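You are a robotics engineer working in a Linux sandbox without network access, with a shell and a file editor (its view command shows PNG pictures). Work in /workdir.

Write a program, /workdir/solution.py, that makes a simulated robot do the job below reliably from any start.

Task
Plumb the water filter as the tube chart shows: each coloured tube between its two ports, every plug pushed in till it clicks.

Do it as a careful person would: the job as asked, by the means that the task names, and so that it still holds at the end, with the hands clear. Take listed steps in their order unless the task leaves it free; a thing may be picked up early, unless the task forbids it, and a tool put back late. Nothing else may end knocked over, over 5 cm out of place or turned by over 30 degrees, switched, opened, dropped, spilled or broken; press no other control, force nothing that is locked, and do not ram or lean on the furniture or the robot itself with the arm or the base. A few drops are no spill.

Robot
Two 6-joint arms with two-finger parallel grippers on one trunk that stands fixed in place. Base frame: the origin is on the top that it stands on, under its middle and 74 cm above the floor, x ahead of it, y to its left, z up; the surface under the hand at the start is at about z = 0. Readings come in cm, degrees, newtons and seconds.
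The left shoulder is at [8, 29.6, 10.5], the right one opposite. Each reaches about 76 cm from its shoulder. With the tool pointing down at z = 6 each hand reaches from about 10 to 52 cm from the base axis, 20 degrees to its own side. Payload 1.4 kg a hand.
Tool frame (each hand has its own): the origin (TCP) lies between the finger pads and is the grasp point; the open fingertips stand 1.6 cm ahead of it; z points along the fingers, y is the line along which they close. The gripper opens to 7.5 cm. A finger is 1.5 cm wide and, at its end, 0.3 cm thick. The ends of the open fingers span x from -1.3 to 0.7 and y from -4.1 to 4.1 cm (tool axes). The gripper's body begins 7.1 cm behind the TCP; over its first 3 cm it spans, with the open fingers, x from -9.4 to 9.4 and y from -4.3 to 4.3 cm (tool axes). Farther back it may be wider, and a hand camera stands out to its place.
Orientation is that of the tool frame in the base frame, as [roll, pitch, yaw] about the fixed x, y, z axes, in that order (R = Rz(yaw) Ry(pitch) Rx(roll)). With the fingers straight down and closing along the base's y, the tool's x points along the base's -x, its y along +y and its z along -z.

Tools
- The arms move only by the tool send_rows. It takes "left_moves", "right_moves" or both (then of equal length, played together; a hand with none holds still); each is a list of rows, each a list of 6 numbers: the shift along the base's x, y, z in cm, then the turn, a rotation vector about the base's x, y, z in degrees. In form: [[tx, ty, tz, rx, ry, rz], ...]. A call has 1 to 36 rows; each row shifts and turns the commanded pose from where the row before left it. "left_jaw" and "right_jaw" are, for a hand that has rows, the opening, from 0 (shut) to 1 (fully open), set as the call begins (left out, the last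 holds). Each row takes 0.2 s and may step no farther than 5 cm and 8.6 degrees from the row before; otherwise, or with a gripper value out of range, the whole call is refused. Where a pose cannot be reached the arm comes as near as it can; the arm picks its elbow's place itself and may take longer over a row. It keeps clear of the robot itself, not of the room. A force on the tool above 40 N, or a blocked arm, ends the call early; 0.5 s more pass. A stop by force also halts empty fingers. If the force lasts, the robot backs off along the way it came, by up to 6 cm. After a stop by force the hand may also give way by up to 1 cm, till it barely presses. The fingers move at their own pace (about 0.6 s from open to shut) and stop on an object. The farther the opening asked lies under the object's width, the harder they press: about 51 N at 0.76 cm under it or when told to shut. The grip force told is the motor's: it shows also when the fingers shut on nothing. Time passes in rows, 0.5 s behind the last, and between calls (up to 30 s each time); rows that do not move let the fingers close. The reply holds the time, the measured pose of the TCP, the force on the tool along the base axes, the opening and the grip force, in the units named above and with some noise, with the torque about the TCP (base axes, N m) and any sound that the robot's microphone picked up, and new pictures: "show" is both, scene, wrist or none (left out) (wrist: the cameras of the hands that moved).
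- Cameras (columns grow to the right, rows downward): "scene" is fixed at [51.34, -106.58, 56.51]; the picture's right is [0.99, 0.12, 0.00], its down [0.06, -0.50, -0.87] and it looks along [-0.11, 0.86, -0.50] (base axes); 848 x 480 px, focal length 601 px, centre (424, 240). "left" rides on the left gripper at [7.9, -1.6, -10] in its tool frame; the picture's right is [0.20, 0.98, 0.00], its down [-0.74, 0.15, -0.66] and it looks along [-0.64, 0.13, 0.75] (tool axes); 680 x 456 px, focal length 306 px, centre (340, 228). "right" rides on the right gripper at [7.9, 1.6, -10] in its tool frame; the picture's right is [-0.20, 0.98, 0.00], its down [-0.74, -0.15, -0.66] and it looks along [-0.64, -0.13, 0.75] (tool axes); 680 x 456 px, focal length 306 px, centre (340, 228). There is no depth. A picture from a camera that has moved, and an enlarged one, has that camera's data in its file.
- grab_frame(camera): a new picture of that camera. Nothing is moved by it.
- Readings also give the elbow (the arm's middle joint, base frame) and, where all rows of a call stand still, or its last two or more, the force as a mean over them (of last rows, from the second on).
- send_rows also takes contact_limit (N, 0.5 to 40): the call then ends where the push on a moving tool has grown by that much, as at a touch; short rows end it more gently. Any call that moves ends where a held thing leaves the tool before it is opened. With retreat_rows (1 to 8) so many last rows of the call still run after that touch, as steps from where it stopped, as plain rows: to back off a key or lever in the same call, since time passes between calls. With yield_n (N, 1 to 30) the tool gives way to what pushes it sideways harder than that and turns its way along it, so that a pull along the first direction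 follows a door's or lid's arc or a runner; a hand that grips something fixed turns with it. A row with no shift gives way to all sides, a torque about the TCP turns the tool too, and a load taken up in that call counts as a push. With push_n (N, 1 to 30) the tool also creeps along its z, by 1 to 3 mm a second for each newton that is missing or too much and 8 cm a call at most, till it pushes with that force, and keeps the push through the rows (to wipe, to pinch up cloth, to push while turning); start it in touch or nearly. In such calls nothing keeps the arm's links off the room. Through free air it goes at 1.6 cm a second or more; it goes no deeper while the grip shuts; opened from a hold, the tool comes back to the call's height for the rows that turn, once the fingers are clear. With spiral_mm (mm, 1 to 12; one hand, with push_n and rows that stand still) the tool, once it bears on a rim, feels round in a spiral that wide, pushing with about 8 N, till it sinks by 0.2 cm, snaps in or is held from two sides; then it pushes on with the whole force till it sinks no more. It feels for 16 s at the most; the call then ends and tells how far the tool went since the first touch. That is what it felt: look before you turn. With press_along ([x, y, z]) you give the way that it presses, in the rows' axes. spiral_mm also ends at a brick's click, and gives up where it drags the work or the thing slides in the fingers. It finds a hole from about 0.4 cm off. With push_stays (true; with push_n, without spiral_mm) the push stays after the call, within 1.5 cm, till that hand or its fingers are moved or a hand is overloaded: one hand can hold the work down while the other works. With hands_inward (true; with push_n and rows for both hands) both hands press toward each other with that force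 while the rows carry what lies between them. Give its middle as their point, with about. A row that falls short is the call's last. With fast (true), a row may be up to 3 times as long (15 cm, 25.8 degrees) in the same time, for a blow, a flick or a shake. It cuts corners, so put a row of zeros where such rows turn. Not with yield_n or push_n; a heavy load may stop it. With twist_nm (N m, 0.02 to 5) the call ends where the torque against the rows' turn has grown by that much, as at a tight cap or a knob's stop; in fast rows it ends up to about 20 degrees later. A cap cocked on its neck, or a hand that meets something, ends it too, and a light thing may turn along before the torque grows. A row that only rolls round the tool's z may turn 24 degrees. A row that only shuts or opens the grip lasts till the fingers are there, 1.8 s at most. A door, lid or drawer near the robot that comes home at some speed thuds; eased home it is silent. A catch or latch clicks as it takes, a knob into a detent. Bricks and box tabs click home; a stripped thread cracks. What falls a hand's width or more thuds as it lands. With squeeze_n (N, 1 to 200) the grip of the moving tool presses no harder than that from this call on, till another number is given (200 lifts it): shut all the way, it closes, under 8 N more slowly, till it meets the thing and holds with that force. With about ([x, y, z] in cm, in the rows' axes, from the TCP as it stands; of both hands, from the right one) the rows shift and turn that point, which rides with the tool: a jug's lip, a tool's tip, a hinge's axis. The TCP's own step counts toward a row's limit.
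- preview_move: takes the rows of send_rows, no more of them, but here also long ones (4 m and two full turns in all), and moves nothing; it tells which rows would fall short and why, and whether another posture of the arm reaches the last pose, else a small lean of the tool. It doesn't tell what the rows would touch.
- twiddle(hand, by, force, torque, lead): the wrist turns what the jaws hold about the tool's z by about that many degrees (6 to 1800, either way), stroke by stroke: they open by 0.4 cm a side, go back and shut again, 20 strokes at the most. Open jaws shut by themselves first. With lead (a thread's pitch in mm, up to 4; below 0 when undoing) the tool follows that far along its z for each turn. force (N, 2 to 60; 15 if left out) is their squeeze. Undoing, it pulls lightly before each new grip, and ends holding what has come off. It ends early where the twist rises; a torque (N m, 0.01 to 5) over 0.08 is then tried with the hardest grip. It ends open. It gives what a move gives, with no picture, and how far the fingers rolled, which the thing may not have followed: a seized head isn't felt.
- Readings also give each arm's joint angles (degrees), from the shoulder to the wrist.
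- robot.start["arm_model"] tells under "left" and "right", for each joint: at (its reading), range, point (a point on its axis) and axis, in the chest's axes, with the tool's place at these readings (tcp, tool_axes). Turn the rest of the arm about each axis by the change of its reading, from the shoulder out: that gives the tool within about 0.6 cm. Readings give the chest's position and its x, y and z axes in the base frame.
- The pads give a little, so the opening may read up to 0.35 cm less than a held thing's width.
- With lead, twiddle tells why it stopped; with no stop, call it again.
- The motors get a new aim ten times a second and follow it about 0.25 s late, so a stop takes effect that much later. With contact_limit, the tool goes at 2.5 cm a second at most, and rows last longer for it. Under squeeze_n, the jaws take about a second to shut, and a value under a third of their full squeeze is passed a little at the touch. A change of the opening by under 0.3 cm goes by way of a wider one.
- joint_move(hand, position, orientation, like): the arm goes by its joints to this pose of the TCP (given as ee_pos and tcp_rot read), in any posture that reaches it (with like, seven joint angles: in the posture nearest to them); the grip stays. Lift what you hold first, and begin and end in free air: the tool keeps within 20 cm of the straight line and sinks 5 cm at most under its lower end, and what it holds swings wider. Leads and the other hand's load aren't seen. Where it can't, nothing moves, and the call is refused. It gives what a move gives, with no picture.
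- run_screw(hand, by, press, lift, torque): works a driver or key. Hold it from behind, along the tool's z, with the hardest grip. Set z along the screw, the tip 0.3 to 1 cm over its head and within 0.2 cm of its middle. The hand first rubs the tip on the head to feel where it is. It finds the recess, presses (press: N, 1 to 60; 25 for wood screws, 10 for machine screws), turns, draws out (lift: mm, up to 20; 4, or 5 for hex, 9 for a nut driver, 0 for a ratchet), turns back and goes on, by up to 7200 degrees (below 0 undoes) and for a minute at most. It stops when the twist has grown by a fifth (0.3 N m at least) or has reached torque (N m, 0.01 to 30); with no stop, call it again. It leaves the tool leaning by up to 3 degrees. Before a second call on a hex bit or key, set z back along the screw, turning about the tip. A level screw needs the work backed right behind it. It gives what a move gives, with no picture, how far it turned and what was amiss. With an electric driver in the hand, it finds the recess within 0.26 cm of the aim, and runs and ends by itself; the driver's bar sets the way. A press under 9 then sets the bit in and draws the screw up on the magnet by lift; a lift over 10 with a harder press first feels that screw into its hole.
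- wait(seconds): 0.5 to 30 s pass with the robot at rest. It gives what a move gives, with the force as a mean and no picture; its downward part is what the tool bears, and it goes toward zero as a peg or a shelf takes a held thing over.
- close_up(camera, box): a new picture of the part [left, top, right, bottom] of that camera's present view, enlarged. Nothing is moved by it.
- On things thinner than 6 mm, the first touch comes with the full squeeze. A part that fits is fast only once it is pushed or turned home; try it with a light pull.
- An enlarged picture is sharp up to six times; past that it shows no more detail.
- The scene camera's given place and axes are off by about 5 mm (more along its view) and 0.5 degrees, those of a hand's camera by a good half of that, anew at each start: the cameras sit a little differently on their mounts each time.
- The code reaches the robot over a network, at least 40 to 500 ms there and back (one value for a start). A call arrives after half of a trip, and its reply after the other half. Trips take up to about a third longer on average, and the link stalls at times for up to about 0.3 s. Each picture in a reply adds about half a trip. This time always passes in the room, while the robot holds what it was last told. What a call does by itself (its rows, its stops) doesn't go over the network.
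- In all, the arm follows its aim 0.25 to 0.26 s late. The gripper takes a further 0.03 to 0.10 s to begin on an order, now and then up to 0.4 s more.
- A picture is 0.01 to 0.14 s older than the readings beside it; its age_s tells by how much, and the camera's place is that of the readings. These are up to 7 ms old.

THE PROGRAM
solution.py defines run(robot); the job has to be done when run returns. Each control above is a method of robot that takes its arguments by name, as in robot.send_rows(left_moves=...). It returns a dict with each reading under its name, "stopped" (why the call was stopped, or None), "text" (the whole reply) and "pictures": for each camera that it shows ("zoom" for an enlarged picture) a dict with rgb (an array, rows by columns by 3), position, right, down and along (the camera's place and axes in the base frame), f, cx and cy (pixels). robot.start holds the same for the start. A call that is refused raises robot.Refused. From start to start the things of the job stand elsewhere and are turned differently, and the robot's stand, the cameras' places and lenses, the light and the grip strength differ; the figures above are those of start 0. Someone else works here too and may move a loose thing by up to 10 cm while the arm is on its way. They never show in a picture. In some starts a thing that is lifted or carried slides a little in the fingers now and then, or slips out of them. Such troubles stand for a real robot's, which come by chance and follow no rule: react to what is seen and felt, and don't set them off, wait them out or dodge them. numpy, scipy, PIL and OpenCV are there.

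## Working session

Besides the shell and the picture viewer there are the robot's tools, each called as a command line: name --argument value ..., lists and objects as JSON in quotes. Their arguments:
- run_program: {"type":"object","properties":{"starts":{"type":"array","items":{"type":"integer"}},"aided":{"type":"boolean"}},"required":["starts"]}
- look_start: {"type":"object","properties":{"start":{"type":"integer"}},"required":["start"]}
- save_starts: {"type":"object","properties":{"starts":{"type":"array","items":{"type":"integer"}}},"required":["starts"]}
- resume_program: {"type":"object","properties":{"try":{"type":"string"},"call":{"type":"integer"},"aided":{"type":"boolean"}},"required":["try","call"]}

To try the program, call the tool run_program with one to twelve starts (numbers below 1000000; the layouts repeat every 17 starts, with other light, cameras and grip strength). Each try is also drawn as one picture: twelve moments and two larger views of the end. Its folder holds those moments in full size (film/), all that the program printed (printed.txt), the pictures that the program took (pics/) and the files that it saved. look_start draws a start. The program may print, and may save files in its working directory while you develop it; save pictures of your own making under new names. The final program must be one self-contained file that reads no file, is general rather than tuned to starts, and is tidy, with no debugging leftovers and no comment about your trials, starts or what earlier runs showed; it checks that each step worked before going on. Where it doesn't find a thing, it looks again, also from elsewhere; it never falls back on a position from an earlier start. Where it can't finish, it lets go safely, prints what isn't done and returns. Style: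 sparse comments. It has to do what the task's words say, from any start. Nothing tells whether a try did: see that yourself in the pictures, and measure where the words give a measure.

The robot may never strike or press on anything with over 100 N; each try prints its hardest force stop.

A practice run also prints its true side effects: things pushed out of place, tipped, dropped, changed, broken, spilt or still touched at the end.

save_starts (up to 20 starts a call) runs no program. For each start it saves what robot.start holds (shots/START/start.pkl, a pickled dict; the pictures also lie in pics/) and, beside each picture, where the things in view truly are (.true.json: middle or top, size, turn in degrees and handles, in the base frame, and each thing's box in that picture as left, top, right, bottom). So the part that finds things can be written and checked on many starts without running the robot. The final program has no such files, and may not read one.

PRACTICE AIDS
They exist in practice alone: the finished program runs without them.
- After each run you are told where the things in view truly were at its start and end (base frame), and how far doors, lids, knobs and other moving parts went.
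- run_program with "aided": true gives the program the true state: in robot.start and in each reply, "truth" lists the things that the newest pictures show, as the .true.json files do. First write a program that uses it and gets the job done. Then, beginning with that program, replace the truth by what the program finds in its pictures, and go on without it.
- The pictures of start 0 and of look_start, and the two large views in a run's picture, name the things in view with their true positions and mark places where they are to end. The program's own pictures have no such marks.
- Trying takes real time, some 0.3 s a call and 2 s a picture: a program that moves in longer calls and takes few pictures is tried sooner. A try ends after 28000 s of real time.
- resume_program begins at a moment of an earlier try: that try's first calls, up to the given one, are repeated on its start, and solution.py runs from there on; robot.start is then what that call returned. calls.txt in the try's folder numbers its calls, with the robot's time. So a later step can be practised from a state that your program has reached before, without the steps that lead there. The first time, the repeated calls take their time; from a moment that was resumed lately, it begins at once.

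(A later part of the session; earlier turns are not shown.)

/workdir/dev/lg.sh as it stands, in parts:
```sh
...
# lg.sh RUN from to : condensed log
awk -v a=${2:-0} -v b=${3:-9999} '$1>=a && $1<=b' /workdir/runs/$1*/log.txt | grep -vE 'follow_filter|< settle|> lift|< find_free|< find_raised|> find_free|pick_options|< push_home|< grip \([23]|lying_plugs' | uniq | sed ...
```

```bash
cd /workdir; cat parts/p6_plan.py
```

```text
SLANT, PLUMB = np.float64(-41), np.float64(90)
OPEN, AJAR, NARROW, LIFT = 3.4, 3.0, 2.6, 12.0
FIRST, SECOND = (3.5, 3.9), (1.5, 3.0)  # how far over and behind its port a first and a second plug arrive
STEM = PLUG_TIP - PLUG_FRONT
FINGERTIPS = np.array([(x, y, 1.6) for x in (0.55, -0.3) for y in (-0.85, 0.85)])
BEARINGS = np.arange(0, 360, 10.)


def usual_grip(theta):
    """A plug's middle and axis in the tool's axes; one that can be pushed in is held by its rear."""
    t = np.radians(theta)
    axis, pad = np.stack([np.sin(t), 0 * t, np.cos(t)], -1), np.array([0.05, 0, 1.0])
    return pad + ((abs(theta) < 55) * (1.3 - axis @ pad))[..., None] * axis, axis


def slant_of(grip):
    return np.degrees(np.arctan2(grip[1][..., 0], grip[1][..., 2]))


def grip_of(tool, middle, axis):
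    """How the fingers hold a plug that they have closed on."""
    return apply(inverse(tool), middle) * [1, 0, 1], unit(axis @ tool[:3, :3] * [1, 0, 1])


def holding(grip, middle, axis, closing):
    """Tool poses that bring a held plug to a place, with the fingers closing along a direction."""
    R = tool_axes(axis, closing, slant_of(grip))
    return pose(R, middle - (R @ grip[0][..., None])[..., 0])


def spun(axis, theta, spin):
    """The line of closing that is level, with the fingers pointing down, when spin is 0."""
    across = unit(np.cross(axis, UP) + [1e-6, 0, 0]) * np.sign(theta)[..., None]
    spin = np.radians(spin)[..., None]
    return np.cos(spin) * across + np.sin(spin) * np.cross(axis, across)


def grasps(middle, axis, theta, spin=0.0):
    T = holding(usual_grip(theta), middle, axis, spun(axis, theta, spin))
    return shifted(T, np.maximum(0.1 - apply(T, FINGERTIPS)[..., 2].min(-1), 0)[..., None] * UP)


def drawn_back(T, axis, back, up):
    """The tool moved away from a plug, across its axis."""
    return shifted(T, np.asarray(back)[..., None] * np.cross(axis, T[..., :3, 1]) + np.asarray(up)[..., None] * UP)


def u_line(middle, axis, side, length):
    """Points along a tube in its rest shape, from one plug's tip round to the other's."""
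    back = np.array([-PLUG_TIP, 2, length / 2, length - 2, length, length - 2, length / 2, 2, -PLUG_TIP])
    across = U_WIDTH * np.array([0, 0, 0, 0, 0.5, 1, 1, 1, 1])
    return middle[..., None, :] - back[:, None] * axis[..., None, :] + across[:, None] * side[..., None, :]


def hanging_line(middle, axis, side, length):
    """The like for a tube that is held by one plug; its far half hangs from the bend, down to the table."""
    bend = middle + length * unit(-axis - 0.27 * norm(axis[..., :2])[..., None] * UP)
    leg = unit(0.9 * axis - UP)
    line = np.stack([middle + PLUG_TIP * axis, middle - 2 * axis, (4 * middle - length * axis + 2 * bend) / 6, bend,
                     *(bend + 4.2 * side + k * leg for k in (2, length / 2, length, length + 4.5))], -2)
    return np.maximum(line, [-999, -999, PLUG_RADIUS])


def densify(line, parts=3):
    steps = np.arange((line.shape[-2] - 1) * parts + 1) / parts
    return np.maximum(1 - abs(steps[:, None] - np.arange(line.shape[-2])), 0) @ line


def plug_rod(middle, axis):
    return rods([middle + 0.9 * axis, middle - 0.8 * axis], PLUG_RADIUS)


def arch_rods(a, b, axis, length):
    """The space in and under a tube from an upright plug at a to a plug at b, whose end makes the last two rods."""
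    span = (b - a) * [1, 1, 0]
    rise = np.sqrt(max(length ** 2 - 0.2 * norm(span) ** 2, 16))
    level = np.array([[0.4], [0.6], [0.82], [1]])
    lean = -axis * [1, 1, 0] * 0.25 / max(norm(axis[:2]), 0.25)
    middle = (a + b) / 2 + rise * (level * UP + level ** 1.3 * lean)
    half = np.array([[0.44], [0.36], [0.22], [0.02]]) * span + np.array([[0.3], [0.6], [1.1], [0.4]]) * unit(span)
    return np.concatenate([rods([a, *(middle - half), *(middle + half)[::-1]], 0.7),
                           np.c_[middle - half, middle + half, np.full(4, 0.3)][:3],
                           rods([middle[0] + half[0], b], 0.5), plug_rod(b, axis)])


def ease(room, poses, gap, ignore=(), enough=36, bonus=0.0, spare=4):
    """How comfortable each sequence of tool poses is: about 1 at best, below -5 if it is not possible.

    The most promising ones are tried till enough are found.
    """
    q = room.cal.reading(poses)
    limber = np.minimum(joint_room(q).min(-1) - spare, 12) / 20
    for T in room.mishaps:
        bonus = bonus - 0.5 * (norm(apply(poses[:, 0], MARKS) - apply(T, MARKS)).max(1) < 3.5)
    order = np.argsort(-limber - bonus)
    order, rated = order[limber[order] > 0][:300], np.full(len(q), -9.0)
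    for part in np.array_split(order, 1 + len(order) // 20):
        firm, soft = room.clearances(q[part].reshape(-1, 6), gap, ignore).reshape(q[part].shape[:2] + (2,)).min(1).T
        roomy = 1.5 * np.minimum(firm, 0.2) + 0.3 * np.minimum(soft, 0.6) + 0.4 * np.minimum(soft + 0.6, 0)
        rated[part] = np.where(firm < -0.25, -9, limber[part] + roomy)
        if (rated > 0).sum() >= enough:
            break
    return rated + bonus


def port_ease(room, port, grip, colour, hover, spare=4):
    """The ease of pushing a held plug into a port and leaving it, for each bearing."""
    seated = holding(grip, port + PLUG_FRONT * UP, -UP, room.across(BEARINGS))
    high = hover[0] + STEM
    poses = [drawn_back(seated, -UP, back, up) for back, up in ((0, 0), (0, high), (hover[1], high), (4, 1))]
    aims = sprung(np.nan_to_num(room.cal.reading(seated)), grip[0] + PLUG_TIP * grip[1], np.array([0, 0, 23, 0, 0, 0]))
    centres, radii, _ = body_spheres('right', aims, forward('right', aims), 1.3)
    strain = np.minimum(own_room(aims, centres, radii) - 1.5, joint_room(aims) / 3)
    return ease(room, np.stack(poses, 1), 2.2, (colour,), bonus=0.25 * np.clip(strain, -4, 0), spare=spare)


def withdrawal(T, axis, back, early, late, parts):
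    """Poses by which the hand draws back from a standing plug, rising at once or toward the end."""
    return np.stack([drawn_back(T, axis, back * part, early * (1 - np.exp(-back * part / 1.4)) + late * part ** 2)
                     for part in parts], -3)


def way_out(room, T, axis, gap):
    """The best such way that ends clear of the tubes."""
    back, early, late = grid([4., 5.5, 7, 9], [0., 1, 2, 3.2], [0.5, 2, 4])
    poses = withdrawal(T, axis, back, early, late, (0.1, 0.2, 0.35, 0.5, 0.7, 1))
    q = room.cal.reading(poses)
    free = room.clearances(q.reshape(-1, 6), gap).reshape(q.shape[:2] + (2,))
    rated = (5 * np.minimum(free[..., 0], 0.5).mean(1) + 3 * np.minimum(free[..., 0].min(1), 0)
             + 0.5 * np.minimum(free[..., 1], 0).mean(1) + np.minimum(free[:, -1].min(1), 1.2)
             - 0.05 * np.hypot(back, early + late) + 0.5 * np.minimum(joint_room(q).min(1) - 3, 0))
    return poses[rated.argmax()]


def lift_of(plug):
    return max(PORT_TOP + PLUG_TIP + SECOND[0] - plug[0][2], 0.8) * UP


def way_up(room, T, plug):
    """Poses that lift a hanging plug. From a low one the hand first draws its camera out of the tube's loop."""
    for back in (3.5, 2.5, 1.5) if plug[0][2] < LOW else ():
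        for rise in (0.4, 1.4, 2.4):
            way = drawn_back(T, plug[1], back * np.array([0.5, 1, 1]), [0.6 * rise, rise, max(lift_of(plug)[2], rise)])
            q, front = room.cal.reading(way), spine(way[:, :3, 3] - T[:3, 3] + plug[0], plug[1], [0.8, 2.3])
            free = min(room.clearances(q, 1.3)[:, 0].min(), (room.firm_distance(front) - [PLUG_RADIUS, 0.35]).min())
            if free > 0 and joint_room(q).min() > 2:
                return way[1:]
    return [shifted(T, lift_of(plug))]


def setting_down(plug, goal):
    """The move that bears a plug's tip on that of a goal, and turns its axis most of the way."""
    R = turn_onto(plug[1], unit(0.4 * plug[1] + 0.6 * goal[1]))
    return pose(R, goal[0] + PLUG_TIP * goal[1] - 0.45 * UP - R @ (plug[0] + PLUG_TIP * plug[1]))


def second_grasp(room, colour, seat, plug, length, ends, move=np.eye(4)):
    """The best way to take a hanging plug to a port, whose ease is given for each slant, or else through a move.

    Gives its rating, the slant and spin of the grasp, and the bearing at the port.
    """
    room = copy.copy(room)
    room.tubes = {**room.tubes, colour: np.r_[arch_rods(seat, *plug[:2], length)[:-2], plug_rod(seat, -UP)]}
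    theta, spin = grid(list(ends), BEARINGS)
    T = grasps(plug[0], plug[1], theta, spin)
    twist = angle(T[:, None, :3, 1] * [1, 1, 0], room.across(BEARINGS))
    then = np.array([ends[t] for t in theta]) - (twist / 90) ** 2
    way = withdrawal(T, plug[1], 5., np.clip(7.8 - plug[0][2], 0, 3), 1., (0, 0.2, 0.45, 1))
    low = plug[0][2] < LOW
    # At a steep slant the hand's camera bears on the tube's bend, and a plug with nothing under it gives way
    risk = np.maximum(theta + 37, 0) / 25 * (1 + (T[:, :3, 1] @ (seat - plug[0]) > -1)) * (1 + 2 * low)
    rated = ease(room, np.concatenate([way, np.stack([shifted(T, lift_of(plug)), move @ T], 1)], 1), AJAR, enough=40,
                 bonus=then.max(1) - abs(theta + 40) / 100 - risk - 0.3 * low)
    k = rated.argmax()
    return rated[k], theta[k], spin[k], BEARINGS[then[k].argmax()]


def end_ease(room, port, other, colour):
    """The ease of a second port for each slant; a long tube from a port behind the hand would bend round its body."""
    behind = ramp(angle(room.across(BEARINGS - 90), (other - port) * [1, 1, 0]), 70, 40) * (norm(other - port) > 10)
    return {theta: port_ease(room, port, usual_grip(theta), colour, SECOND) - behind * (4.8 + theta / 10)
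            for theta in np.arange(-45, -14, 5.)}


def perch(room, seat, away):
    """The nearest place where the free plug beside a seated one stands firm, pointing into a cartridge.

    Gives its middle, and the shift of its tip from where that would hang.
    """
    crests = apply(room.cal.board, np.stack(grid(np.arange(-5.25, 5.3, 0.25), CARTRIDGES, [0]), 1))
    shifts = 0.85 * (crests - seat - 3.58 * away) * [1, 1, 0]
    middles = (seat + 4.1 * away + 0.76 * shifts) * [1, 1, 0] + ON_CREST * UP
    k = (norm(shifts) + 9 * (norm((middles - seat)[:, :2]) < 3.9)).argmin()
    return middles[k], shifts[k]


def rest_place(room, seat, away, length):
    """Where that plug is to rest, and the shift that lands it there; no shift if it is left to hang."""
    middle, shift = perch(room, seat, away)
    if norm(shift) < min(2 * sag(length) - 1.4, 2.8):
        return middle, shift
    x, y, z = apply(inverse(room.cal.board), seat + BESIDE * away)
    off = y - CARTRIDGES[abs(CARTRIDGES - y).argmin()]
    return apply(room.cal.board, [x, y + np.sign(off) * max(3 - abs(off), 0) * (abs(x) < 6.8), z - sag(length)]), None


def other_rests(room, seat, away, length):
    """The places where it may be instead: on either side of the nearest cartridge, or on it."""
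    x, y, z = apply(inverse(room.cal.board), seat + BESIDE * away)
    crest = CARTRIDGES[abs(CARTRIDGES - y).argmin()]
    beside = [(x, crest + side * np.sign(y - crest), z - sag(length)) for side in (3.1, -3.1)]
    return [*apply(room.cal.board, beside), perch(room, seat, away)[0]]


def detour_rating(room, colour, seat, away, length, ends):
    """The rating for standing a low plug on a cartridge, and taking it from there."""
    middle, shift = perch(room, seat, away)
    if norm(shift) > 4.4:
        return -3
    return max(second_grasp(room, colour, seat, (middle, leaning(seat, away, middle)), length, ends)[0] - 1.2, -3)


def first_ports(room, colour, ports, length):
    """For either side (along the tool's y) that the other plug may be on: a rating, a port and a bearing."""
    places, grip = apply(room.cal.board, PORT_XYZ[ports]), usual_grip(SLANT)
    ends, best = [end_ease(room, *pair, colour) for pair in (places, places[::-1])], {}
    for k in (0, 1):
        seat, first = places[k] + PLUG_FRONT * UP, port_ease(room, places[k], grip, colour, FIRST)
        for side in (1, -1):
            aways = side * room.across(BEARINGS)
            rests = [rest_place(room, seat, away, length) for away in aways]
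            crowd = room.tube_distance(densify(u_line(seat, -UP, aways, length)), (colour,)).min(1)
            rated = (first + 0.3 * np.minimum(crowd - 2, 0) - (angle(aways, places[1 - k] - places[k]) / 80) ** 2
                     - [0 if shift is None else 0.08 * shift @ shift for _, shift in rests])
            promise = rated + [0.35 * rest[2] for rest, _ in rests]
            for j in [j for j in np.argsort(-promise)[:3] if rated[j] > max(best.get(side, (0,))[0] - 2.2, -2)]:
                rest, shift = rests[j]
                then = second_grasp(room, colour, seat, (rest, leaning(seat, aways[j], rest)), length, ends[1 - k])[0]
                if shift is not None:
                    landing = holding(grip, seat + shift + (STEM + 0.6) * UP, -UP, side * aways[j])
                    then += max(min(ease(room, landing[None, None], 1.3, (colour,), spare=2)[0], 0), -3)
                elif then < 1.2:
                    then = max(then, detour_rating(room, colour, seat, aways[j], length, ends[1 - k]))
                best[side] = max(best.get(side, (-9,)), (rated[j] + then, ports[k], BEARINGS[j]))
    return best


def plumbing_order(room, tubes):
    """The hand works best from the side where no tube stands yet, so it goes outward from the best first tube."""
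    tubes = sorted(tubes, key=lambda tube: -PORT_XYZ[tube.ports, 1].sum())
    seats = apply(room.cal.board, PORT_XYZ + PLUG_FRONT * UP)

    def rating(tube, done):
        then = copy.copy(room)
        then.plugged = {port for other in done for port in other.ports}
        then.tubes = {other.colour: arch_rods(*seats[other.ports], -UP, other.length) for other in done}
        return max(first_ports(then, tube.colour, tube.ports, tube.length).values(), default=(-9,))[0]

    rightward = np.array([rating(tube, tubes[:k]) for k, tube in enumerate(tubes)])
    leftward = np.array([rating(tube, tubes[k + 1:]) for k, tube in enumerate(tubes)])
    others = np.cumsum(leftward) - leftward + rightward.sum() - np.cumsum(rightward)
    likely = np.argsort(-others - np.maximum(leftward, rightward))[:3]
    first = max(likely, key=lambda k: others[k] + rating(tubes[k], []))
    return tubes[first:] + tubes[:first][::-1]


def pick_ways(T, lift):
    return np.stack([T, shifted(T, 5 * UP), shifted(T, lift * UP)], -3)


def finger_room(plug, closing, others, gap):
    """The opening and the sideways shift that keep the fingers off other plugs."""
    sides = np.full(2, gap / 2)
    for other in others:
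        offset = other[0] - plug[0]
        if abs(offset @ plug[1]) < 2.6:
            k = int(offset @ closing > 0)
            sides[k] = np.clip(abs(offset @ closing) / 2 - 0.15, 0.85, sides[k])
    return sides.sum(), (sides[1] - sides[0]) / 2 * closing


def places_to_lay(room, colour, length, side, start, theta):
    """Free places (midway between the plugs), directions, tool poses and ratings for a tube to be picked at a slant."""
    x, y, yaw = grid(np.arange(-20, 75, 2.5), np.arange(-90, 35, 2.5), np.arange(0, 360, 10.))
    centre = np.stack([x, y, np.full_like(x, PLUG_RADIUS)], 1)
    keep = np.maximum(room.overhang(centre), room.overhang(centre - length * heading(yaw)) - 3) < 0
    keep[keep] = np.repeat(room.firm_distance(centre[::36], False) > 4, 36)[keep]
    centre, yaw = centre[keep], yaw[keep]
    for swing in (10, -10):
        middle = centre - side * U_WIDTH / 2 * heading(yaw + 90)
        q = in_parts(room.cal.reading, pick_ways(grasps(middle, heading(yaw + swing), theta), 9), 1000)
        keep = (joint_room(q).min(1) > 6) & ((theta == SLANT) | (abs(q[:, 0, 5]) < 70))
        centre, yaw, middle = centre[keep], yaw[keep], middle[keep]
    line = densify(u_line(middle, heading(yaw), side * heading(yaw + 90), length), 2)
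    firm = in_parts(lambda part: room.firm_distance(part, False).min(1), line)
    soft = in_parts(lambda part: room.tube_distance(part, (colour,)).min(1), line)
    rated = 0.3 * (np.minimum(np.minimum(firm, soft + 0.5), 3.5) - 3.5)
    rated -= (norm(centre - start) + norm(centre - room.cal.board[:3, 3])) / 150
    picks = np.hstack([pick_ways(grasps(middle, heading(yaw + swing), theta), 9)[:, ::2] for swing in (10, -10)])
    return [values[firm > 1.5] for values in (centre, yaw, picks, rated - (theta != SLANT))]


def lay_way(room, colour, grip, places):
    """The rating and the tool pose for laying down a tube; its other plug is on the grip's side grip[2]."""
    centre, yaw, picks, rated = (np.repeat(values, 3, 0) for values in places)
    theta, axis = slant_of(grip), heading(yaw)
    closing = spun(axis, theta, np.tile([0., -20, 20], len(places[0])))
    dip = np.radians(max(-SLANT - abs(theta), 0) if theta < 0 else max(60 - theta, 0))
    T = holding(grip, centre - grip[2] * U_WIDTH / 2 * spun(axis, theta, 0.0) + (0.15 + PLUG_TIP * np.sin(dip)) * UP,
                np.cos(dip) * axis - np.sin(dip) * UP, closing)
    T = shifted(T, np.maximum(0.25 - apply(T, FINGERTIPS)[..., 2].min(-1), 0)[:, None] * UP)
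    ways, rated = pick_ways(T, LIFT), rated - 0.8 * abs(closing[:, 2])
    keep = joint_room(room.cal.reading(ways)).min(1) > 4
    if not keep.any():
        return -9, None
    rated = ease(room, np.concatenate([ways[keep], picks[keep]], 1), 2.6, (colour,), 12, rated[keep])
    return rated.max(), T[keep][rated.argmax()]


def lies_flat(plug):
    return abs(plug[1][2]) < 0.2 and plug[0][2] < 1.5


def pick_options(room, colour, plugs):
    """Ways to take a plug of a free tube: rating, side of the other plug, plug, slant, spin, skew, other plugs.

    A lying plug may be taken at a skew; the closing fingers then turn it.
    """
    options = []
    for plug in plugs:
        others = [other for other in plugs if other is not plug] or [(room.tubes[colour][:, :3].mean(0),)]
        for low, high in ((60, 95), (100, 115), (120, 135), (-130, -100), (-95, -75), (-70, -15), (SLANT, SLANT)):
            theta, spin, skew = grid(np.arange(low, high + 1, 5.), np.arange(-180, 180, 7.5), np.arange(-40, 41, 10.))
            keep = (skew == 0) | (abs(spin) < 25) & (abs(theta) > 70) & lies_flat(plug)
            theta, spin, skew = theta[keep], spin[keep], skew[keep]
            T = grasps(plug[0], turn(skew[:, None] * UP) @ plug[1], theta, spin)
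            askew = abs(T[:, 2, 1]) + np.maximum(T[:, 2, 2] + 0.3, 0)
            bonus = -3 * askew - abs(skew) / 60 - abs(abs(theta) - 90) / 150 + 0.1 * min(plug[2] - 0.6, 0)
            rated = ease(room, pick_ways(T, 9)[askew < 0.7], NARROW, (colour,), 5, bonus[askew < 0.7])
            if rated.size and rated.max() > -5:
                k = np.flatnonzero(askew < 0.7)[rated.argmax()]
                side = np.sign(T[k, :3, 1] @ (others[0][0] - plug[0]))
                options.append((rated.max(), side, plug, theta[k], spin[k], skew[k], others))
    return sorted(options, key=lambda option: -option[0])


def turning_pick(room, colour, options, places):
    """The best of these ways to take a tube that lets it be laid at one of the places; or None."""
    best, choice = -5, None
    for option in options:
        if option[0] + 0.5 > best:
            rating = option[0] + lay_way(room, colour, (*usual_grip(option[3]), option[1]), places)[0]
            best, choice = (rating, option) if rating > best else (best, choice)
    return choice


def vantage(room, now, gap, points, slopes, distances, apart=(), ignore=(), wide=False):
    """A posture near `now` from which the hand's camera sees these points, and not as the eyes `apart` do.

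    With wide, they may lie toward a side of the picture.
    """
    bearing, slope, distance = grid(np.arange(0, 360, 15.), slopes, distances)
    toward = -(np.sin(np.radians(slope))[:, None] * heading(bearing) + np.cos(np.radians(slope))[:, None] * UP)
    eyes = points.mean(0) - distance[:, None] * toward
    sight = points[:, None, None] + np.arange(1.5, 18)[:, None] * unit(eyes - points[:, None])[:, :, None]
    cost = 200 * ramp(room.distance(sight, ignore).min(2), 0.6, 0).mean(0) + 3 * (distance - min(distances))
    for eye in apart:
        cost += 8 * np.maximum(55 - angle(toward, points.mean(0) - eye), 0)
    k, roll, aside = grid(np.arange(len(eyes)), np.arange(0, 360, 20.), [0, -0.5, 0.5] if wide else [0])
    R = turn(toward[k] * roll[:, None]) @ turn_onto(unit([0, -0.36, 1] + aside[:, None] * [1, 0.1, 0]), toward[k])
    q = in_parts(room.cal.reading, pose(R, eyes[k]) @ inverse(room.cal.mount), 2000)
    order = np.flatnonzero(joint_room(q) > 6)
    order = order[np.argsort((cost[k] + norm((q - now) * [1.5, 1, 1, 1, 1, 0.7]))[order])][:1500]
    for part in np.array_split(order, 1 + len(order) // 30):
        good = room.clearance(q[part], gap) > 2
        if good.any():
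            return q[part[good.argmax()]]
    raise Setback('there is no place to look from')
```

```bash
cd /workdir/dev; sed -n '1,24p;91,275p' ../runs/037_start143/log.txt | sed -E 's/np.int64//g; s/np.float64//g; s/\[ +/[/g; s/ +/ /g' | cut -c1-260
```

```text
 16 31 < calibrate = True [0.18 -0.4 -0.06 -0. -0.24 -0.33 -4.02 1.63 1.68 -0.08 -0. 0.05 -0.01 -0.15 -0.08 0.03 0.05 0.44 0.51 37.33 -18.06 51.84] [8.3s]
 16 31 < read_chart = ([53.9 -2.48 0. ] {red:[0 11] orange:[1 10]}) [1.2s]
 16 31 < lying_plugs = (([64.68 -33.79 0.75] [-0.66 0.75 0. ] 0.90) ([60.75 -37.25 0.75] [-0.67 0.74 0. ] 0.87)) [0.7s]
 16 31 < lying_plugs = (([31.91 16.41 0.75] [0.75 -0.66 0. ] 0.98) ([28.45 12.66 0.75] [0.76 -0.65 0. ] 0.92)) 
 16 31 < lying_plugs = (([56.57 -41.71 0.75] [-0.83 0.56 0. ] 0.87) ([53.64 -46.05 0.75] [-0.82 0.58 0. ] 0.78)) [0.7s]
 16 31 < lying_plugs = (([14.26 3.66 0.75] [0.59 -0.81 0. ] 0.78) ([10.04 0.61 0.75] [0.6 -0.8 0. ] 0.76)) 
 16 31 < lying_plugs = (([23.67 9.29 0.75] [0.87 -0.49 0. ] 0.92) ([21.09 4.77 0.75] [0.87 -0.48 0. ] 0.89)) 
 16 31 < lying_plugs = (([10.75 20.89 0.75] [-0.13 -0.99 0. ] 0.48)) 
 16 31 < first_ports = {1:(2.76 11 200.00) -1:(2.55 11 330.00)} [0.9s]
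 16 31 < first_ports = {1:(0.05 10 180.00) -1:(1.84 10 320.00)} [0.7s]
 16 31 < first_ports = {1:(1.18 2 290.00) -1:(1.75 9 310.00)} [1.1s]
 16 31 < first_ports = {1:(-0.18 3 290.00) -1:(1.19 8 300.00)} [1.0s]
 16 31 < first_ports = {1:(0.43 4 280.00) -1:(-2.31 4 280.00)} [0.9s]
 16 31 < first_ports = {1:(2.33 5 280.00) -1:(2.17 6 280.00)} 
 16 31 < first_ports = {1:(2.71 11 200.00) -1:(-1.17 11 210.00)} [1.4s]
 16 31 < first_ports = {1:(2.71 10 190.00) -1:(1.32 1 200.00)} [0.6s]
 16 31 < first_ports = {1:(3.02 9 180.00) -1:(2.09 2 180.00)} [1.1s]
 16 31 < first_ports = {1:(3.02 8 170.00) -1:(2.63 3 170.00)} [0.6s]
 16 31 < first_ports = {1:(1.53 7 170.00) -1:(2.34 4 150.00)} [0.6s]
 16 31 < first_ports = {1:(2.39 6 160.00) -1:(2.51 6 280.00)} [0.6s]
 16 31 < first_ports = {1:(2.39 6 160.00) -1:(2.51 6 280.00)} [0.6s]
 16 31 < first_ports = {1:(1.53 7 170.00) -1:(2.34 4 150.00)} 
 16 31 < first_ports = {1:(3.02 8 170.00) -1:(2.63 3 170.00)} [0.6s]
 16 31 < plumbing_order = (blue black green yellow orange red) [11.4s]
 73 159 == step black [] cpu 31 real 305
 73 159 > find_free (black)
 75 168 < travel ([56.97 37.43 89.85 45.35 37.66 87.56]) = None err [-0.37 -0.31 -0.01 0.4 0.17 -0.48] 
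 76 168 < follow_filter = False [37.33 -18.06 51.84] 
 76 168 < lying_plugs = (([10.95 21.15 0.75] [-0.17 -0.99 0. ] 0.52) ([11.1 26.13 0.75] [0.01 1. 0. ] 0.46)) [67.7, -26.8, 0.8] y36 t90 
 76 168 < find_free = (([10.95 21.15 0.75] [-0.17 -0.99 0. ] 0.52) ([11.1 26.13 0.75] [0.01 1. 0. ] 0.46)) [0.6s]
 76 168 < first_ports = {1:(1.53 7 170.00) -1:(2.34 4 150.00)} [0.6s]
 76 168 < pick_options = [(-0.23, 1, 115, -7, -40), (-0.24, 1, 125, -15, 0), (-1.6, 1, 95, -22, -40)] 
 76 168 > take (black ([10.95 21.15 0.75] [-0.17 -0.99 0. ] 0.52) 115.00 -7.50 -40.00 (([11.1 26.13 0.75] [0.01 1. 0. ] 0.46)))
 77 173 ! ["right hand out of reach, approached as far as the arm can: row 12 (row 12: the arm would meet the robot's body; short by 0.6 cm and 7.0 degrees)"] F [2.1, -4.0, -0.2] at [12.24, 17.51, 4.85]
 78 174 ! ["right hand out of reach, approached as far as the arm can: row 2 (row 2: the arm would meet the robot's body; short by 0.5 cm and 3.0 degrees)"] F [2.8, -3.4, 1.2] at [12.23, 17.51, 4.86]
 78 174 x travel the arm fell short
 78 174 x take the arm fell short
 78 174 > let_go (black)
 79 175 < grip (3.00) = 2.99 
 79 175 == step black [] cpu 33 real 320
 79 175 > find_free (black)
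 80 176 ! ["right hand out of reach, approached as far as the arm can: row 1 (row 1: the arm would meet the robot's body; short by 0.5 cm and 1.0 degrees)"] F [1.9, -4.1, 0.8] at [12.1, 17.64, 4.91]
 81 177 ! ["right hand out of reach, approached as far as the arm can: row 1 (row 1: the arm would meet the robot's body; short by 0.6 cm and 1.0 degrees)"] F [2.9, -2.9, 0.2] at [12.1, 17.64, 4.91]
 81 177 x travel the arm fell short
 82 182 < travel ([73.68 9.36 82.39 78.32 72.91 27.23]) = None err [1.57 1.01 -0.07 -0.88 -1.65 0.94] 
 83 182 < follow_filter = False [37.33 -18.06 51.84] 
 83 182 < lying_plugs = () [67.7, -26.8, 0.8] y36 t90 
 83 182 > find_raised (black [8. 10. 4.] 14 (.))
 84 188 < travel ([43.51 22.92 105.43 73.61 30.79 99.27]) = None err [0.23 -1.33 0.9 -1.11 0.12 0.43] 
 85 188 < follow_filter = False [37.33 -18.06 51.84] 
 85 188 < raised_plugs = (([8.28 18.71 2.9 ] [0.58 -0.46 0.67] 0.35)) [67.7, -26.8, 0.8] y36 t90 [0.9s]
 86 192 < travel ([81.4 18.84 78.08 68.4 84.53 111.93]) = None err [-0.6 -0.28 1.15 -0.37 -1.06 0.16] 
 87 192 < follow_filter = False [37.33 -18.06 51.84] 
 87 192 < raised_plugs = (([5.77 20.53 1.96] [-1. -0.01 0.08] 0.35)) [67.7, -26.8, 0.8] y36 t90 [1.1s]
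 88 197 < travel ([55.49 47.21 75.57 72.46 25.32 92.06]) = None err [0.34 -0.78 -0.4 -0.03 0.87 1.02] 
 89 197 < follow_filter = False [37.33 -18.06 51.84] 
 89 197 < raised_plugs = () [67.7, -26.8, 0.8] y36 t90 [72.1, -24.2, 0.8] y-154 t90 [1.3s]
 89 197 < find_raised = () [3.7s]
 90 201 < travel ([45.71 41.68 62.9 57.23 41.81 90.74]) = None err [-0.02 0.96 0.7 -0.47 -1.14 0.23] 
 91 201 < follow_filter = False [37.33 -18.06 51.84] 
 91 201 < lying_plugs = (([11.32 21. 0.75] [-0.16 -0.99 0. ] 0.47) ([11.56 26.14 0.75] [-0.03 1. 0. ] 0.46)) [67.7, -26.8, 0.8] y36 t90 [72.1, -24.2, 0.8] y-154 t90 
 92 204 < travel ([61.77 39.63 72.43 65.01 52.53 94.12]) = None err [-0.43 -0.19 -0.71 0.07 0.17 -0.93] 
 93 204 < follow_filter = False [37.33 -18.06 51.84] 
 93 204 < lying_plugs = (([10.93 21.03 0.75] [-0.19 -0.98 0. ] 0.49)) [67.7, -26.8, 0.8] y36 t90 
 93 204 < find_free = (([10.93 21.03 0.75] [-0.19 -0.98 0. ] 0.49)) [4.8s]
 93 204 < first_ports = {1:(1.53 7 170.00) -1:(2.34 4 150.00)} [0.6s]
 93 204 < pick_options = [(-0.23, 1, 115, -7, -40), (-0.25, 1, 120, -15, 0), (-1.51, 1, 95, -22, -40)] 
 93 204 > take (black ([10.93 21.03 0.75] [-0.19 -0.98 0. ] 0.49) 115.00 -7.50 -40.00 (([10.88 24.29 0.43])))
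 94 208 ! ["right hand out of reach, approached as far as the arm can: row 13 (row 13: the arm would meet the robot's body; short by 0.4 cm and 6.0 degrees)"] F [-0.2, -1.6, 0.4] at [10.81, 18.16, 6.39]
 94 208 < travel ([85.35 40.56 63.44 57.15 101.01 43.81] 3.60) = None err [-4.5 -1.08 2.15 1.42 -8.81 10.02] 
 95 208 confirm ([10.33 21.21 0.83] [-0.14 -0.99 -0.01] [0.53]) from ([10.93 21.03 0.75] [-0.19 -0.98 0. ]) [67.7, -26.8, 0.8] y36 t90 [72.1, -24.2, 0.8] y-154 t90
 96 209 ! stopped in row 1 (right hand): the arm was blocked (hand on the robot's body); the commanded pose is now the m ["right hand out of reach, approached as far as the arm can: row 1 (row 1: the arm would meet the robot's body; short by 0.8 cm and 4.0 deg
 96 209 x take the hand was stopped
 96 209 > let_go (black)
 97 210 < grip (3.00) = 3.04 
 97 210 > inspect ()
 98 213 < travel ([63.52 -0.58 82.01 79.23 111.45 60.25]) = None err [0.22 0.54 -0.26 0.19 -0.11 -0.38] 
 99 213 < follow_filter = True [37.74 -18.4 51.68] 
 100 216 < travel ([27.74 12.3 69.19 72.06 112.69 62.09]) = None err [-0.25 -0.77 0.87 -0.02 0.09 0.23] 
 101 216 < follow_filter = True [37.74 -18.4 51.68] 
 101 216 == step black [] cpu 39 real 375
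 101 216 > find_free (black)
 102 220 < travel ([67.81 37.13 68.67 64.54 64.86 73.01]) = None err [-0.35 -0.29 -0.14 0.4 0.45 -0.21] 
 103 220 < follow_filter = False [37.74 -18.4 51.68] 
 103 220 < lying_plugs = (([10.69 21.18 0.75] [-0.23 -0.97 0. ] 0.50)) [67.7, -26.8, 0.8] y36 t90 
 104 223 < travel ([68.17 37.22 68.52 64.44 64.94 73.39]) = None err [-0.06 0.14 -0.1 0.12 -0.12 -0.1 ] 
 105 223 < follow_filter = False [37.74 -18.4 51.68] 
 105 223 < lying_plugs = (([10.66 21.18 0.75] [-0.2 -0.98 0. ] 0.50)) [67.7, -26.8, 0.8] y36 t90 
 105 223 > find_raised (black [10.66 21.18 0.75] 14 (.))
 106 226 < travel ([45.58 39.32 84.81 65.31 24.09 94.38]) = None err [0.45 -0.1 0.63 -1.64 0.2 1.33] 
 107 226 < follow_filter = False [37.74 -18.4 51.68] 
 107 226 < raised_plugs = (([13.65 31.85 3.44] [0.7 0.18 0.69] 0.37)) [67.7, -26.8, 0.8] y36 t90 [0.9s]
 108 230 ! ['right hand out of reach, approached as far as the arm can: row 10 (row 10: the arm would meet the other arm; short by 0.7 cm and 2.0 degrees)'] F [-1.1, -2.7, -1.4] at [16.14, 23.17, 15.11]
 108 230 < travel ([68.81 43.63 49.9 64.93 64.42 109.13]) = None err [-1.99 -0.45 1.98 0.81 -2.9 -1.1 ] 
 109 230 < follow_filter = False [37.74 -18.4 51.68] 
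 109 230 < raised_plugs = () [67.7, -26.8, 0.8] y36 t90 [1.3s]
 110 234 < travel ([51.48 64.06 33.31 79.73 24.16 107.87]) = None err [0.27 -2.84 4.98 -4.84 0.81 1.65] 
 111 234 < follow_filter = False [37.74 -18.4 51.68] 
 111 234 < raised_plugs = (([12.18 34.58 5.26] [0.12 0.55 0.82] 0.38)) [67.7, -26.8, 0.8] y36 t90 [1.7s]
 111 234 < find_raised = (([12.18 34.58 5.26] [0.12 0.55 0.82] 0.38)) [4.2s]
 111 234 < find_free = (([12.18 34.58 5.26] [0.12 0.55 0.82] 0.38)) [4.8s]
 111 234 < first_ports = {1:(1.50 7 170.00) -1:(2.37 4 150.00)} [0.9s]
 111 234 < pick_options = [] 
 111 234 > let_go (black)
 112 238 < grip (3.00) = 3.04 
 112 238 == step black [] cpu 45 real 410
 112 238 > find_free (black)
 113 241 < travel ([65.95 55.27 44.4 54.58 48.85 90.47]) = None err [-0.91 2.71 -3.64 3.95 -0.8 -0.21] 
 114 241 < follow_filter = False [37.74 -18.4 51.68] 
 114 241 < lying_plugs = (([10.81 21.43 0.75] [-0.07 -1. 0. ] 0.48)) [67.7, -26.8, 0.8] y36 t90 [72.1, -24.2, 0.8] y-154 t90 
 115 244 < travel ([63.33 49.81 52.72 81.23 54.38 96.19]) = None err [1.31 -0.66 -0.25 -1.5 -0.09 -0.1 ] 
 116 244 < follow_filter = False [37.74 -18.4 51.68] 
 116 244 < lying_plugs = (([10.95 21.21 0.75] [-0.24 -0.97 0. ] 0.50)) [67.7, -26.8, 0.8] y36 t90 
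 116 244 > find_raised (black [10.95 21.21 0.75] 14 (.))
 117 249 < travel ([65.83 23.7 85.3 50.58 57.52 21.85]) = None err [-0.34 0.17 -0.38 0.81 -0.22 0.36] 
 118 249 < follow_filter = False [37.74 -18.4 51.68] 
 118 249 < raised_plugs = (([10.8 21.31 0.72] [-0.01 -1. -0.07] 0.35)) [67.7, -26.8, 0.8] y36 t90 [72.1, -24.2, 0.8] y-154 t90 [0.8s]
 119 253 < travel ([88.25 36.44 53.6 80.81 100.03 106.39]) = None err [0.12 -0.16 -0.39 0.34 0.34 -0.74] 
 120 253 < follow_filter = False [37.74 -18.4 51.68] 
 120 253 < raised_plugs = (([12.22 27.62 9.74] [0.5 0.55 0.67] 0.45) ([10.75 21.3 0.63] [-0.03 -1. -0.08] 0.42)) [67.7, -26.8, 0.8] y36 t90 [1.2s]
 120 253 < find_raised = (([12.22 27.62 9.74] [0.5 0.55 0.67] 0.45) ([10.75 21.3 0.63] [-0.03 -1. -0.08] 0.42)) [2.3s]
 120 253 < find_free = (([12.22 27.62 9.74] [0.5 0.55 0.67] 0.45) ([10.95 21.21 0.75] [-0.24 -0.97 0. ] 0.50)) [2.9s]
 120 253 < first_ports = {1:(1.50 7 170.00) -1:(2.37 4 150.00)} [0.8s]
 120 253 < pick_options = [(-0.2, 1, 115, -7, -30), (-0.21, 1, 120, -15, 0), (-1.41, 1, 95, -22, -40)] 
 120 253 > take (black ([10.95 21.21 0.75] [-0.24 -0.97 0. ] 0.50) 115.00 -7.50 -30.00 (([12.22 27.62 9.74] [0.5 0.55 0.67] 0.45)))
 121 260 ! ["right hand out of reach, approached as far as the arm can: row 16 (row 16: the arm would meet the robot's body; short by 0.7 cm and 0.0 degrees)"] F [0.0, -1.5, -0.3] at [9.77, 18.59, 7.78]
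 121 260 < travel ([84.76 40.43 63.84 55.5 98.06 36.91] 3.35) = None err [0.69 -1.85 -0.04 2.06 0.84 0.96] 
 122 260 confirm ([10.62 21.27 0.79] [-0.17 -0.98 -0.01] [0.5]) from ([10.95 21.21 0.75] [-0.24 -0.97 0. ]) [67.7, -26.8, 0.8] y36 t90 [72.1, -24.2, 0.8] y-154 t90
 123 261 ! ["right hand out of reach, approached as far as the arm can: row 1 (row 1: the arm would meet the robot's body; short by 1.2 cm and 1.0 degrees)"] F [-1.3, -1.1, 0.3] at [9.77, 18.59, 7.79]
 124 262 ! ["right hand out of reach, approached as far as the arm can: row 1 (row 1: the arm would meet the robot's body; short by 1.3 cm and 1.0 degrees)"] F [-0.2, -0.6, -0.1] at [9.77, 18.59, 7.79]
 125 262 ! ["right hand out of reach, approached as far as the arm can: row 1 (row 1: the arm would meet the robot's body; short by 1.3 cm and 1.0 degrees)"] F [-0.6, -0.3, -0.3] at [9.77, 18.59, 7.79]
 126 263 ! ["right hand out of reach, approached as far as the arm can: row 1 (row 1: the arm would meet the robot's body; short by 1.3 cm and 1.0 degrees)"] F [-0.3, -0.4, 1.3] at [9.77, 18.59, 7.78]
 126 263 < settle = None err [-0.15 -0.69 6.44] rot [-0.37 -0.01 -4.82] 
 127 265 < grip (0.00) = 0.00 
 127 265 x take the fingers missed its plug
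 127 265 > let_go (black)
 128 266 < grip (3.00) = 3.02 
 129 268 > inspect ()
 130 271 < travel ([62.44 -0.9 82.39 78.75 111.02 59.17]) = None err [0.29 0.38 -0.27 -0.24 -0.35 -0.38] 
 131 271 < follow_filter = True [37.74 -18.4 51.68] 
 132 274 < travel ([28.65 -0.75 87.73 59.18 120.86 76.46]) = None err [-0. 0.07 -0.52 0.9 0.12 0.27] 
 133 274 < follow_filter = True [37.41 -18.33 51.68] 
 133 274 == step black [] cpu 50 real 453
 133 274 > find_free (black)
 134 278 < travel ([71.94 22.83 84.71 45.23 72.75 80.82]) = None err [-0.16 -0.9 0.58 0.16 0.66 0.43] 
 135 278 < follow_filter = False [37.41 -18.33 51.68] 
 135 278 < lying_plugs = (([10.59 21.13 0.75] [-0.18 -0.98 0. ] 0.48)) [67.7, -26.8, 0.8] y36 t90 [72.1, -24.2, 0.8] y-154 t90 
 136 281 < travel ([70.63 25.52 87.47 50.27 70.31 92.98]) = None err [0.17 0.1 -0.17 -0.61 -0.08 -0.15] 
 137 281 < follow_filter = False [37.41 -18.33 51.68] 
 137 281 < lying_plugs = (([10.94 21.17 0.75] [-0.02 -1. 0. ] 0.46)) [67.7, -26.8, 0.8] y36 t90 
 137 281 > find_raised (black [10.94 21.17 0.75] 14 (.))
 138 285 < travel ([45.29 39.9 83.84 66.31 24.12 93.72]) = None err [0.07 0.38 -0.46 0.88 0.22 -0.91] 
 139 285 < follow_filter = False [37.41 -18.33 51.68] 
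 139 285 < raised_plugs = () [67.7, -26.8, 0.8] y36 t90 [0.8s]
 140 291 < travel ([88.06 36. 54.25 80.56 99.98 106.2 ]) = None err [-0.45 -0.6 1.05 -0.82 -0.89 0.13] 
 141 291 < follow_filter = False [37.41 -18.33 51.68] 
 141 291 < raised_plugs = (([14.82 30.89 4.77] [0.58 0.15 0.8 ] 0.38) ([13.5 27.81 4.02] [0.66 -0.69 -0.3 ] 0.35)) [67.7, -26.8, 0.8] y36 t90 [1.3s]
 142 297 < travel ([53.28 53.71 59.01 60.76 24.43 111.89]) = None err [0.11 0.08 -0.73 1.4 0.73 -0.78] 
 143 297 < follow_filter = False [37.41 -18.33 51.68] 
 143 297 < raised_plugs = (([11.42 34.64 4.17] [0.19 0.11 0.98] 0.53) ([13.52 27.64 4.16] [0.87 -0.32 -0.37] 0.38)) [67.7, -26.8, 0.8] y36 t90 [1.7s]
 143 297 < find_raised = (([11.42 34.64 4.17] [0.19 0.11 0.98] 0.53) ([13.52 27.64 4.16] [0.87 -0.32 -0.37] 0.38)) [4.5s]
 143 297 < find_free = (([11.42 34.64 4.17] [0.19 0.11 0.98] 0.53) ([13.52 27.64 4.16] [0.87 -0.32 -0.37] 0.38)) [5.2s]
 143 297 < first_ports = {1:(1.51 7 170.00) -1:(2.37 4 150.00)} [0.6s]
 143 297 < pick_options = [(-0.11, 1, -105, 22, 0), (-0.21, -1, 120, 22, 0), (-1.03, -1, 115, 37, 0), (-1.07, 1, -95, 37, 0)] 
 143 297 > take (black ([13.52 27.64 4.16] [0.87 -0.32 -0.37] 0.38) -105.00 22.50 0.00 (([11.42 34.64 4.17] [0.19 0.11 0.98] 0.53)))
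 144 303 < travel ([68.78 50.28 56.5 51.16 52.52 97.01] 2.60) = None err [-1.2 0.7 0.54 0.15 -1.29 0.44] 
 145 303 confirm ([13.44 27.49 4.11] [0.87 -0.32 -0.37] [0.19]) from ([13.52 27.64 4.16] [0.87 -0.32 -0.37]) [67.7, -26.8, 0.8] y36 t90 [72.1, -24.2, 0.8] y-154 t90
 145 303 x take its plug is not where it was
 145 303 > let_go (black)
 146 304 < grip (3.00) = 3.00 
 147 306 == step black [] cpu 57 real 488
 147 306 > find_free (black)
 148 308 < travel ([62.45 50.49 58.41 50.93 42.43 93.57]) = None err [-0.39 0.32 -0.73 -0.65 -0.09 0.11] 
 149 308 < follow_filter = False [37.41 -18.33 51.68] 
 149 308 < lying_plugs = (([6.71 44.17 0.75] [0.67 0.74 0. ] 0.58)) [67.7, -26.8, 0.8] y36 t90 [72.1, -24.2, 0.8] y-154 t90 
 150 311 < travel ([45.71 41.68 62.9 57.23 41.81 90.74]) = None err [0.11 0.22 -0.02 -0.45 -0.2 -0.02] 
 151 311 < follow_filter = False [37.41 -18.33 51.68] 
 151 311 < lying_plugs = (([11.5 26.21 0.75] [-0.04 1. 0. ] 0.46) ([11.3 20.92 0.75] [-0.15 -0.99 0. ] 0.46)) [67.7, -26.8, 0.8] y36 t90 [72.1, -24.2, 0.8] y-154 t90 
 152 314 < travel ([59.86 48.16 70.52 54.21 38.43 104.08]) = None err [-0.4 -1.15 0.1 0.23 0.23 -0.02] 
 153 314 < follow_filter = False [37.41 -18.33 51.68] 
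 153 314 < lying_plugs = (([11.02 21.24 0.75] [-0.13 -0.99 0. ] 0.54)) [67.7, -26.8, 0.8] y36 t90 
 153 314 > find_raised (black [11.02 21.24 0.75] 14 (.))
 154 317 < travel ([82.18 30.04 64.81 70.2 90.03 74.79]) = None err [0.23 0.48 0.93 -0.76 -0.08 1.11] 
 155 317 < follow_filter = False [37.41 -18.33 51.68] 
 155 317 < raised_plugs = () [67.7, -26.8, 0.8] y36 t90 [0.9s]
 156 323 < travel ([71.32 26.62 75.2 59.08 66.1 7.1 ]) = None err [-0.08 -0.2 -0.29 0.59 0.36 0.07] 
 157 323 < follow_filter = False [37.41 -18.33 51.68] 
 157 323 < raised_plugs = (([10.77 21.3 0.39] [-0.11 -0.99 -0.05] 0.39) ([7.37 23.42 6.87] [-0.43 -0.43 0.79] 0.36)) [67.7, -26.8, 0.8] y36 t90 [72.1, -24.2, 0.8] y-154 t90 [1.3s]
 158 330 < travel ([89.09 27.63 63.58 72.65 98.26 103.98]) = None err [0.17 -0.59 0.37 -0.31 0.57 -0.62] 
 159 330 < follow_filter = False [37.41 -18.33 51.68] 
 159 330 < raised_plugs = (([10.75 21.27 0.39] [-0.14 -0.99 -0. ] 0.43) ([14.63 29.13 9.31] [0.92 0.34 0.2 ] 0.35)) [67.7, -26.8, 0.8] y36 t90 [1.6s]
 159 330 < find_raised = (([10.75 21.27 0.39] [-0.14 -0.99 -0. ] 0.43) ([14.63 29.13 9.31] [0.92 0.34 0.2 ] 0.35)) [4.4s]
 159 330 < find_free = (([11.02 21.24 0.75] [-0.13 -0.99 0. ] 0.54) ([14.63 29.13 9.31] [0.92 0.34 0.2 ] 0.35)) [5.4s]
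 159 330 < first_ports = {1:(1.51 7 170.00) -1:(2.37 4 150.00)} [0.6s]
 159 330 < pick_options = [(-0.15, -1, 130, -7, 0), (-0.23, 1, 115, -7, -40), (-0.84, -1, -75, 37, 0), (-1.16, -1, -70, 45, 0), (-1.76, 1, 95, -22, -40)] 
 159 330 > take (black ([14.63 29.13 9.31] [0.92 0.34 0.2 ] 0.35) -75.00 37.50 0.00 (([11.02 21.24 0.75] [-0.13 -0.99 0. ] 0.54)))
 160 336 ! ['right hand out of reach, approached as far as the arm can: row 13 (row 13: the arm would meet the other arm; short by 1.9 cm and 6.0 degrees)', 'the left upper arm leant on something, up to 5 N'] F [-1.2, -6.2, 0.1] at [11.71, 22.18, 11.14]
 161 337 ! ['right hand out of reach, approached as far as the arm can: row 2 (row 2: the arm would meet the other arm; short by 1.3 cm and 3.0 degrees)', 'the left upper arm leant on something, up to 6 N'] F [-0.1, -4.3, 1.6] at [11.78, 22.25, 11.2]
 161 337 x travel the arm fell short
 161 337 x take the arm fell short
 161 337 > let_go (black)
 162 338 ! ['the left upper arm leant on something, up to 8 N'] F [-0.5, -4.9, 2.5] at [11.8, 22.1, 11.13]
 162 338 < grip (3.00) = 2.90 
 163 340 ! ['the left upper arm leant on something, up to 6 N'] F [0.4, -2.4, -0.6] at [14.87, 24.76, 13.38]
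 163 340 > inspect ()
 164 343 < travel ([63.13 -1.01 82.46 79.06 111.3 59.85]) = None err [0.03 0.46 0.02 -1.86 -0.55 0.14] 
 165 343 < follow_filter = True [37.76 -18.39 51.67] 
 166 347 < travel ([29.08 -1.25 88.18 59.46 121.12 76.86]) = None err [-0.21 0.27 -0.52 0.95 0.09 -0.24] 
 167 347 < follow_filter = True [37.41 -18.28 51.58] 
```

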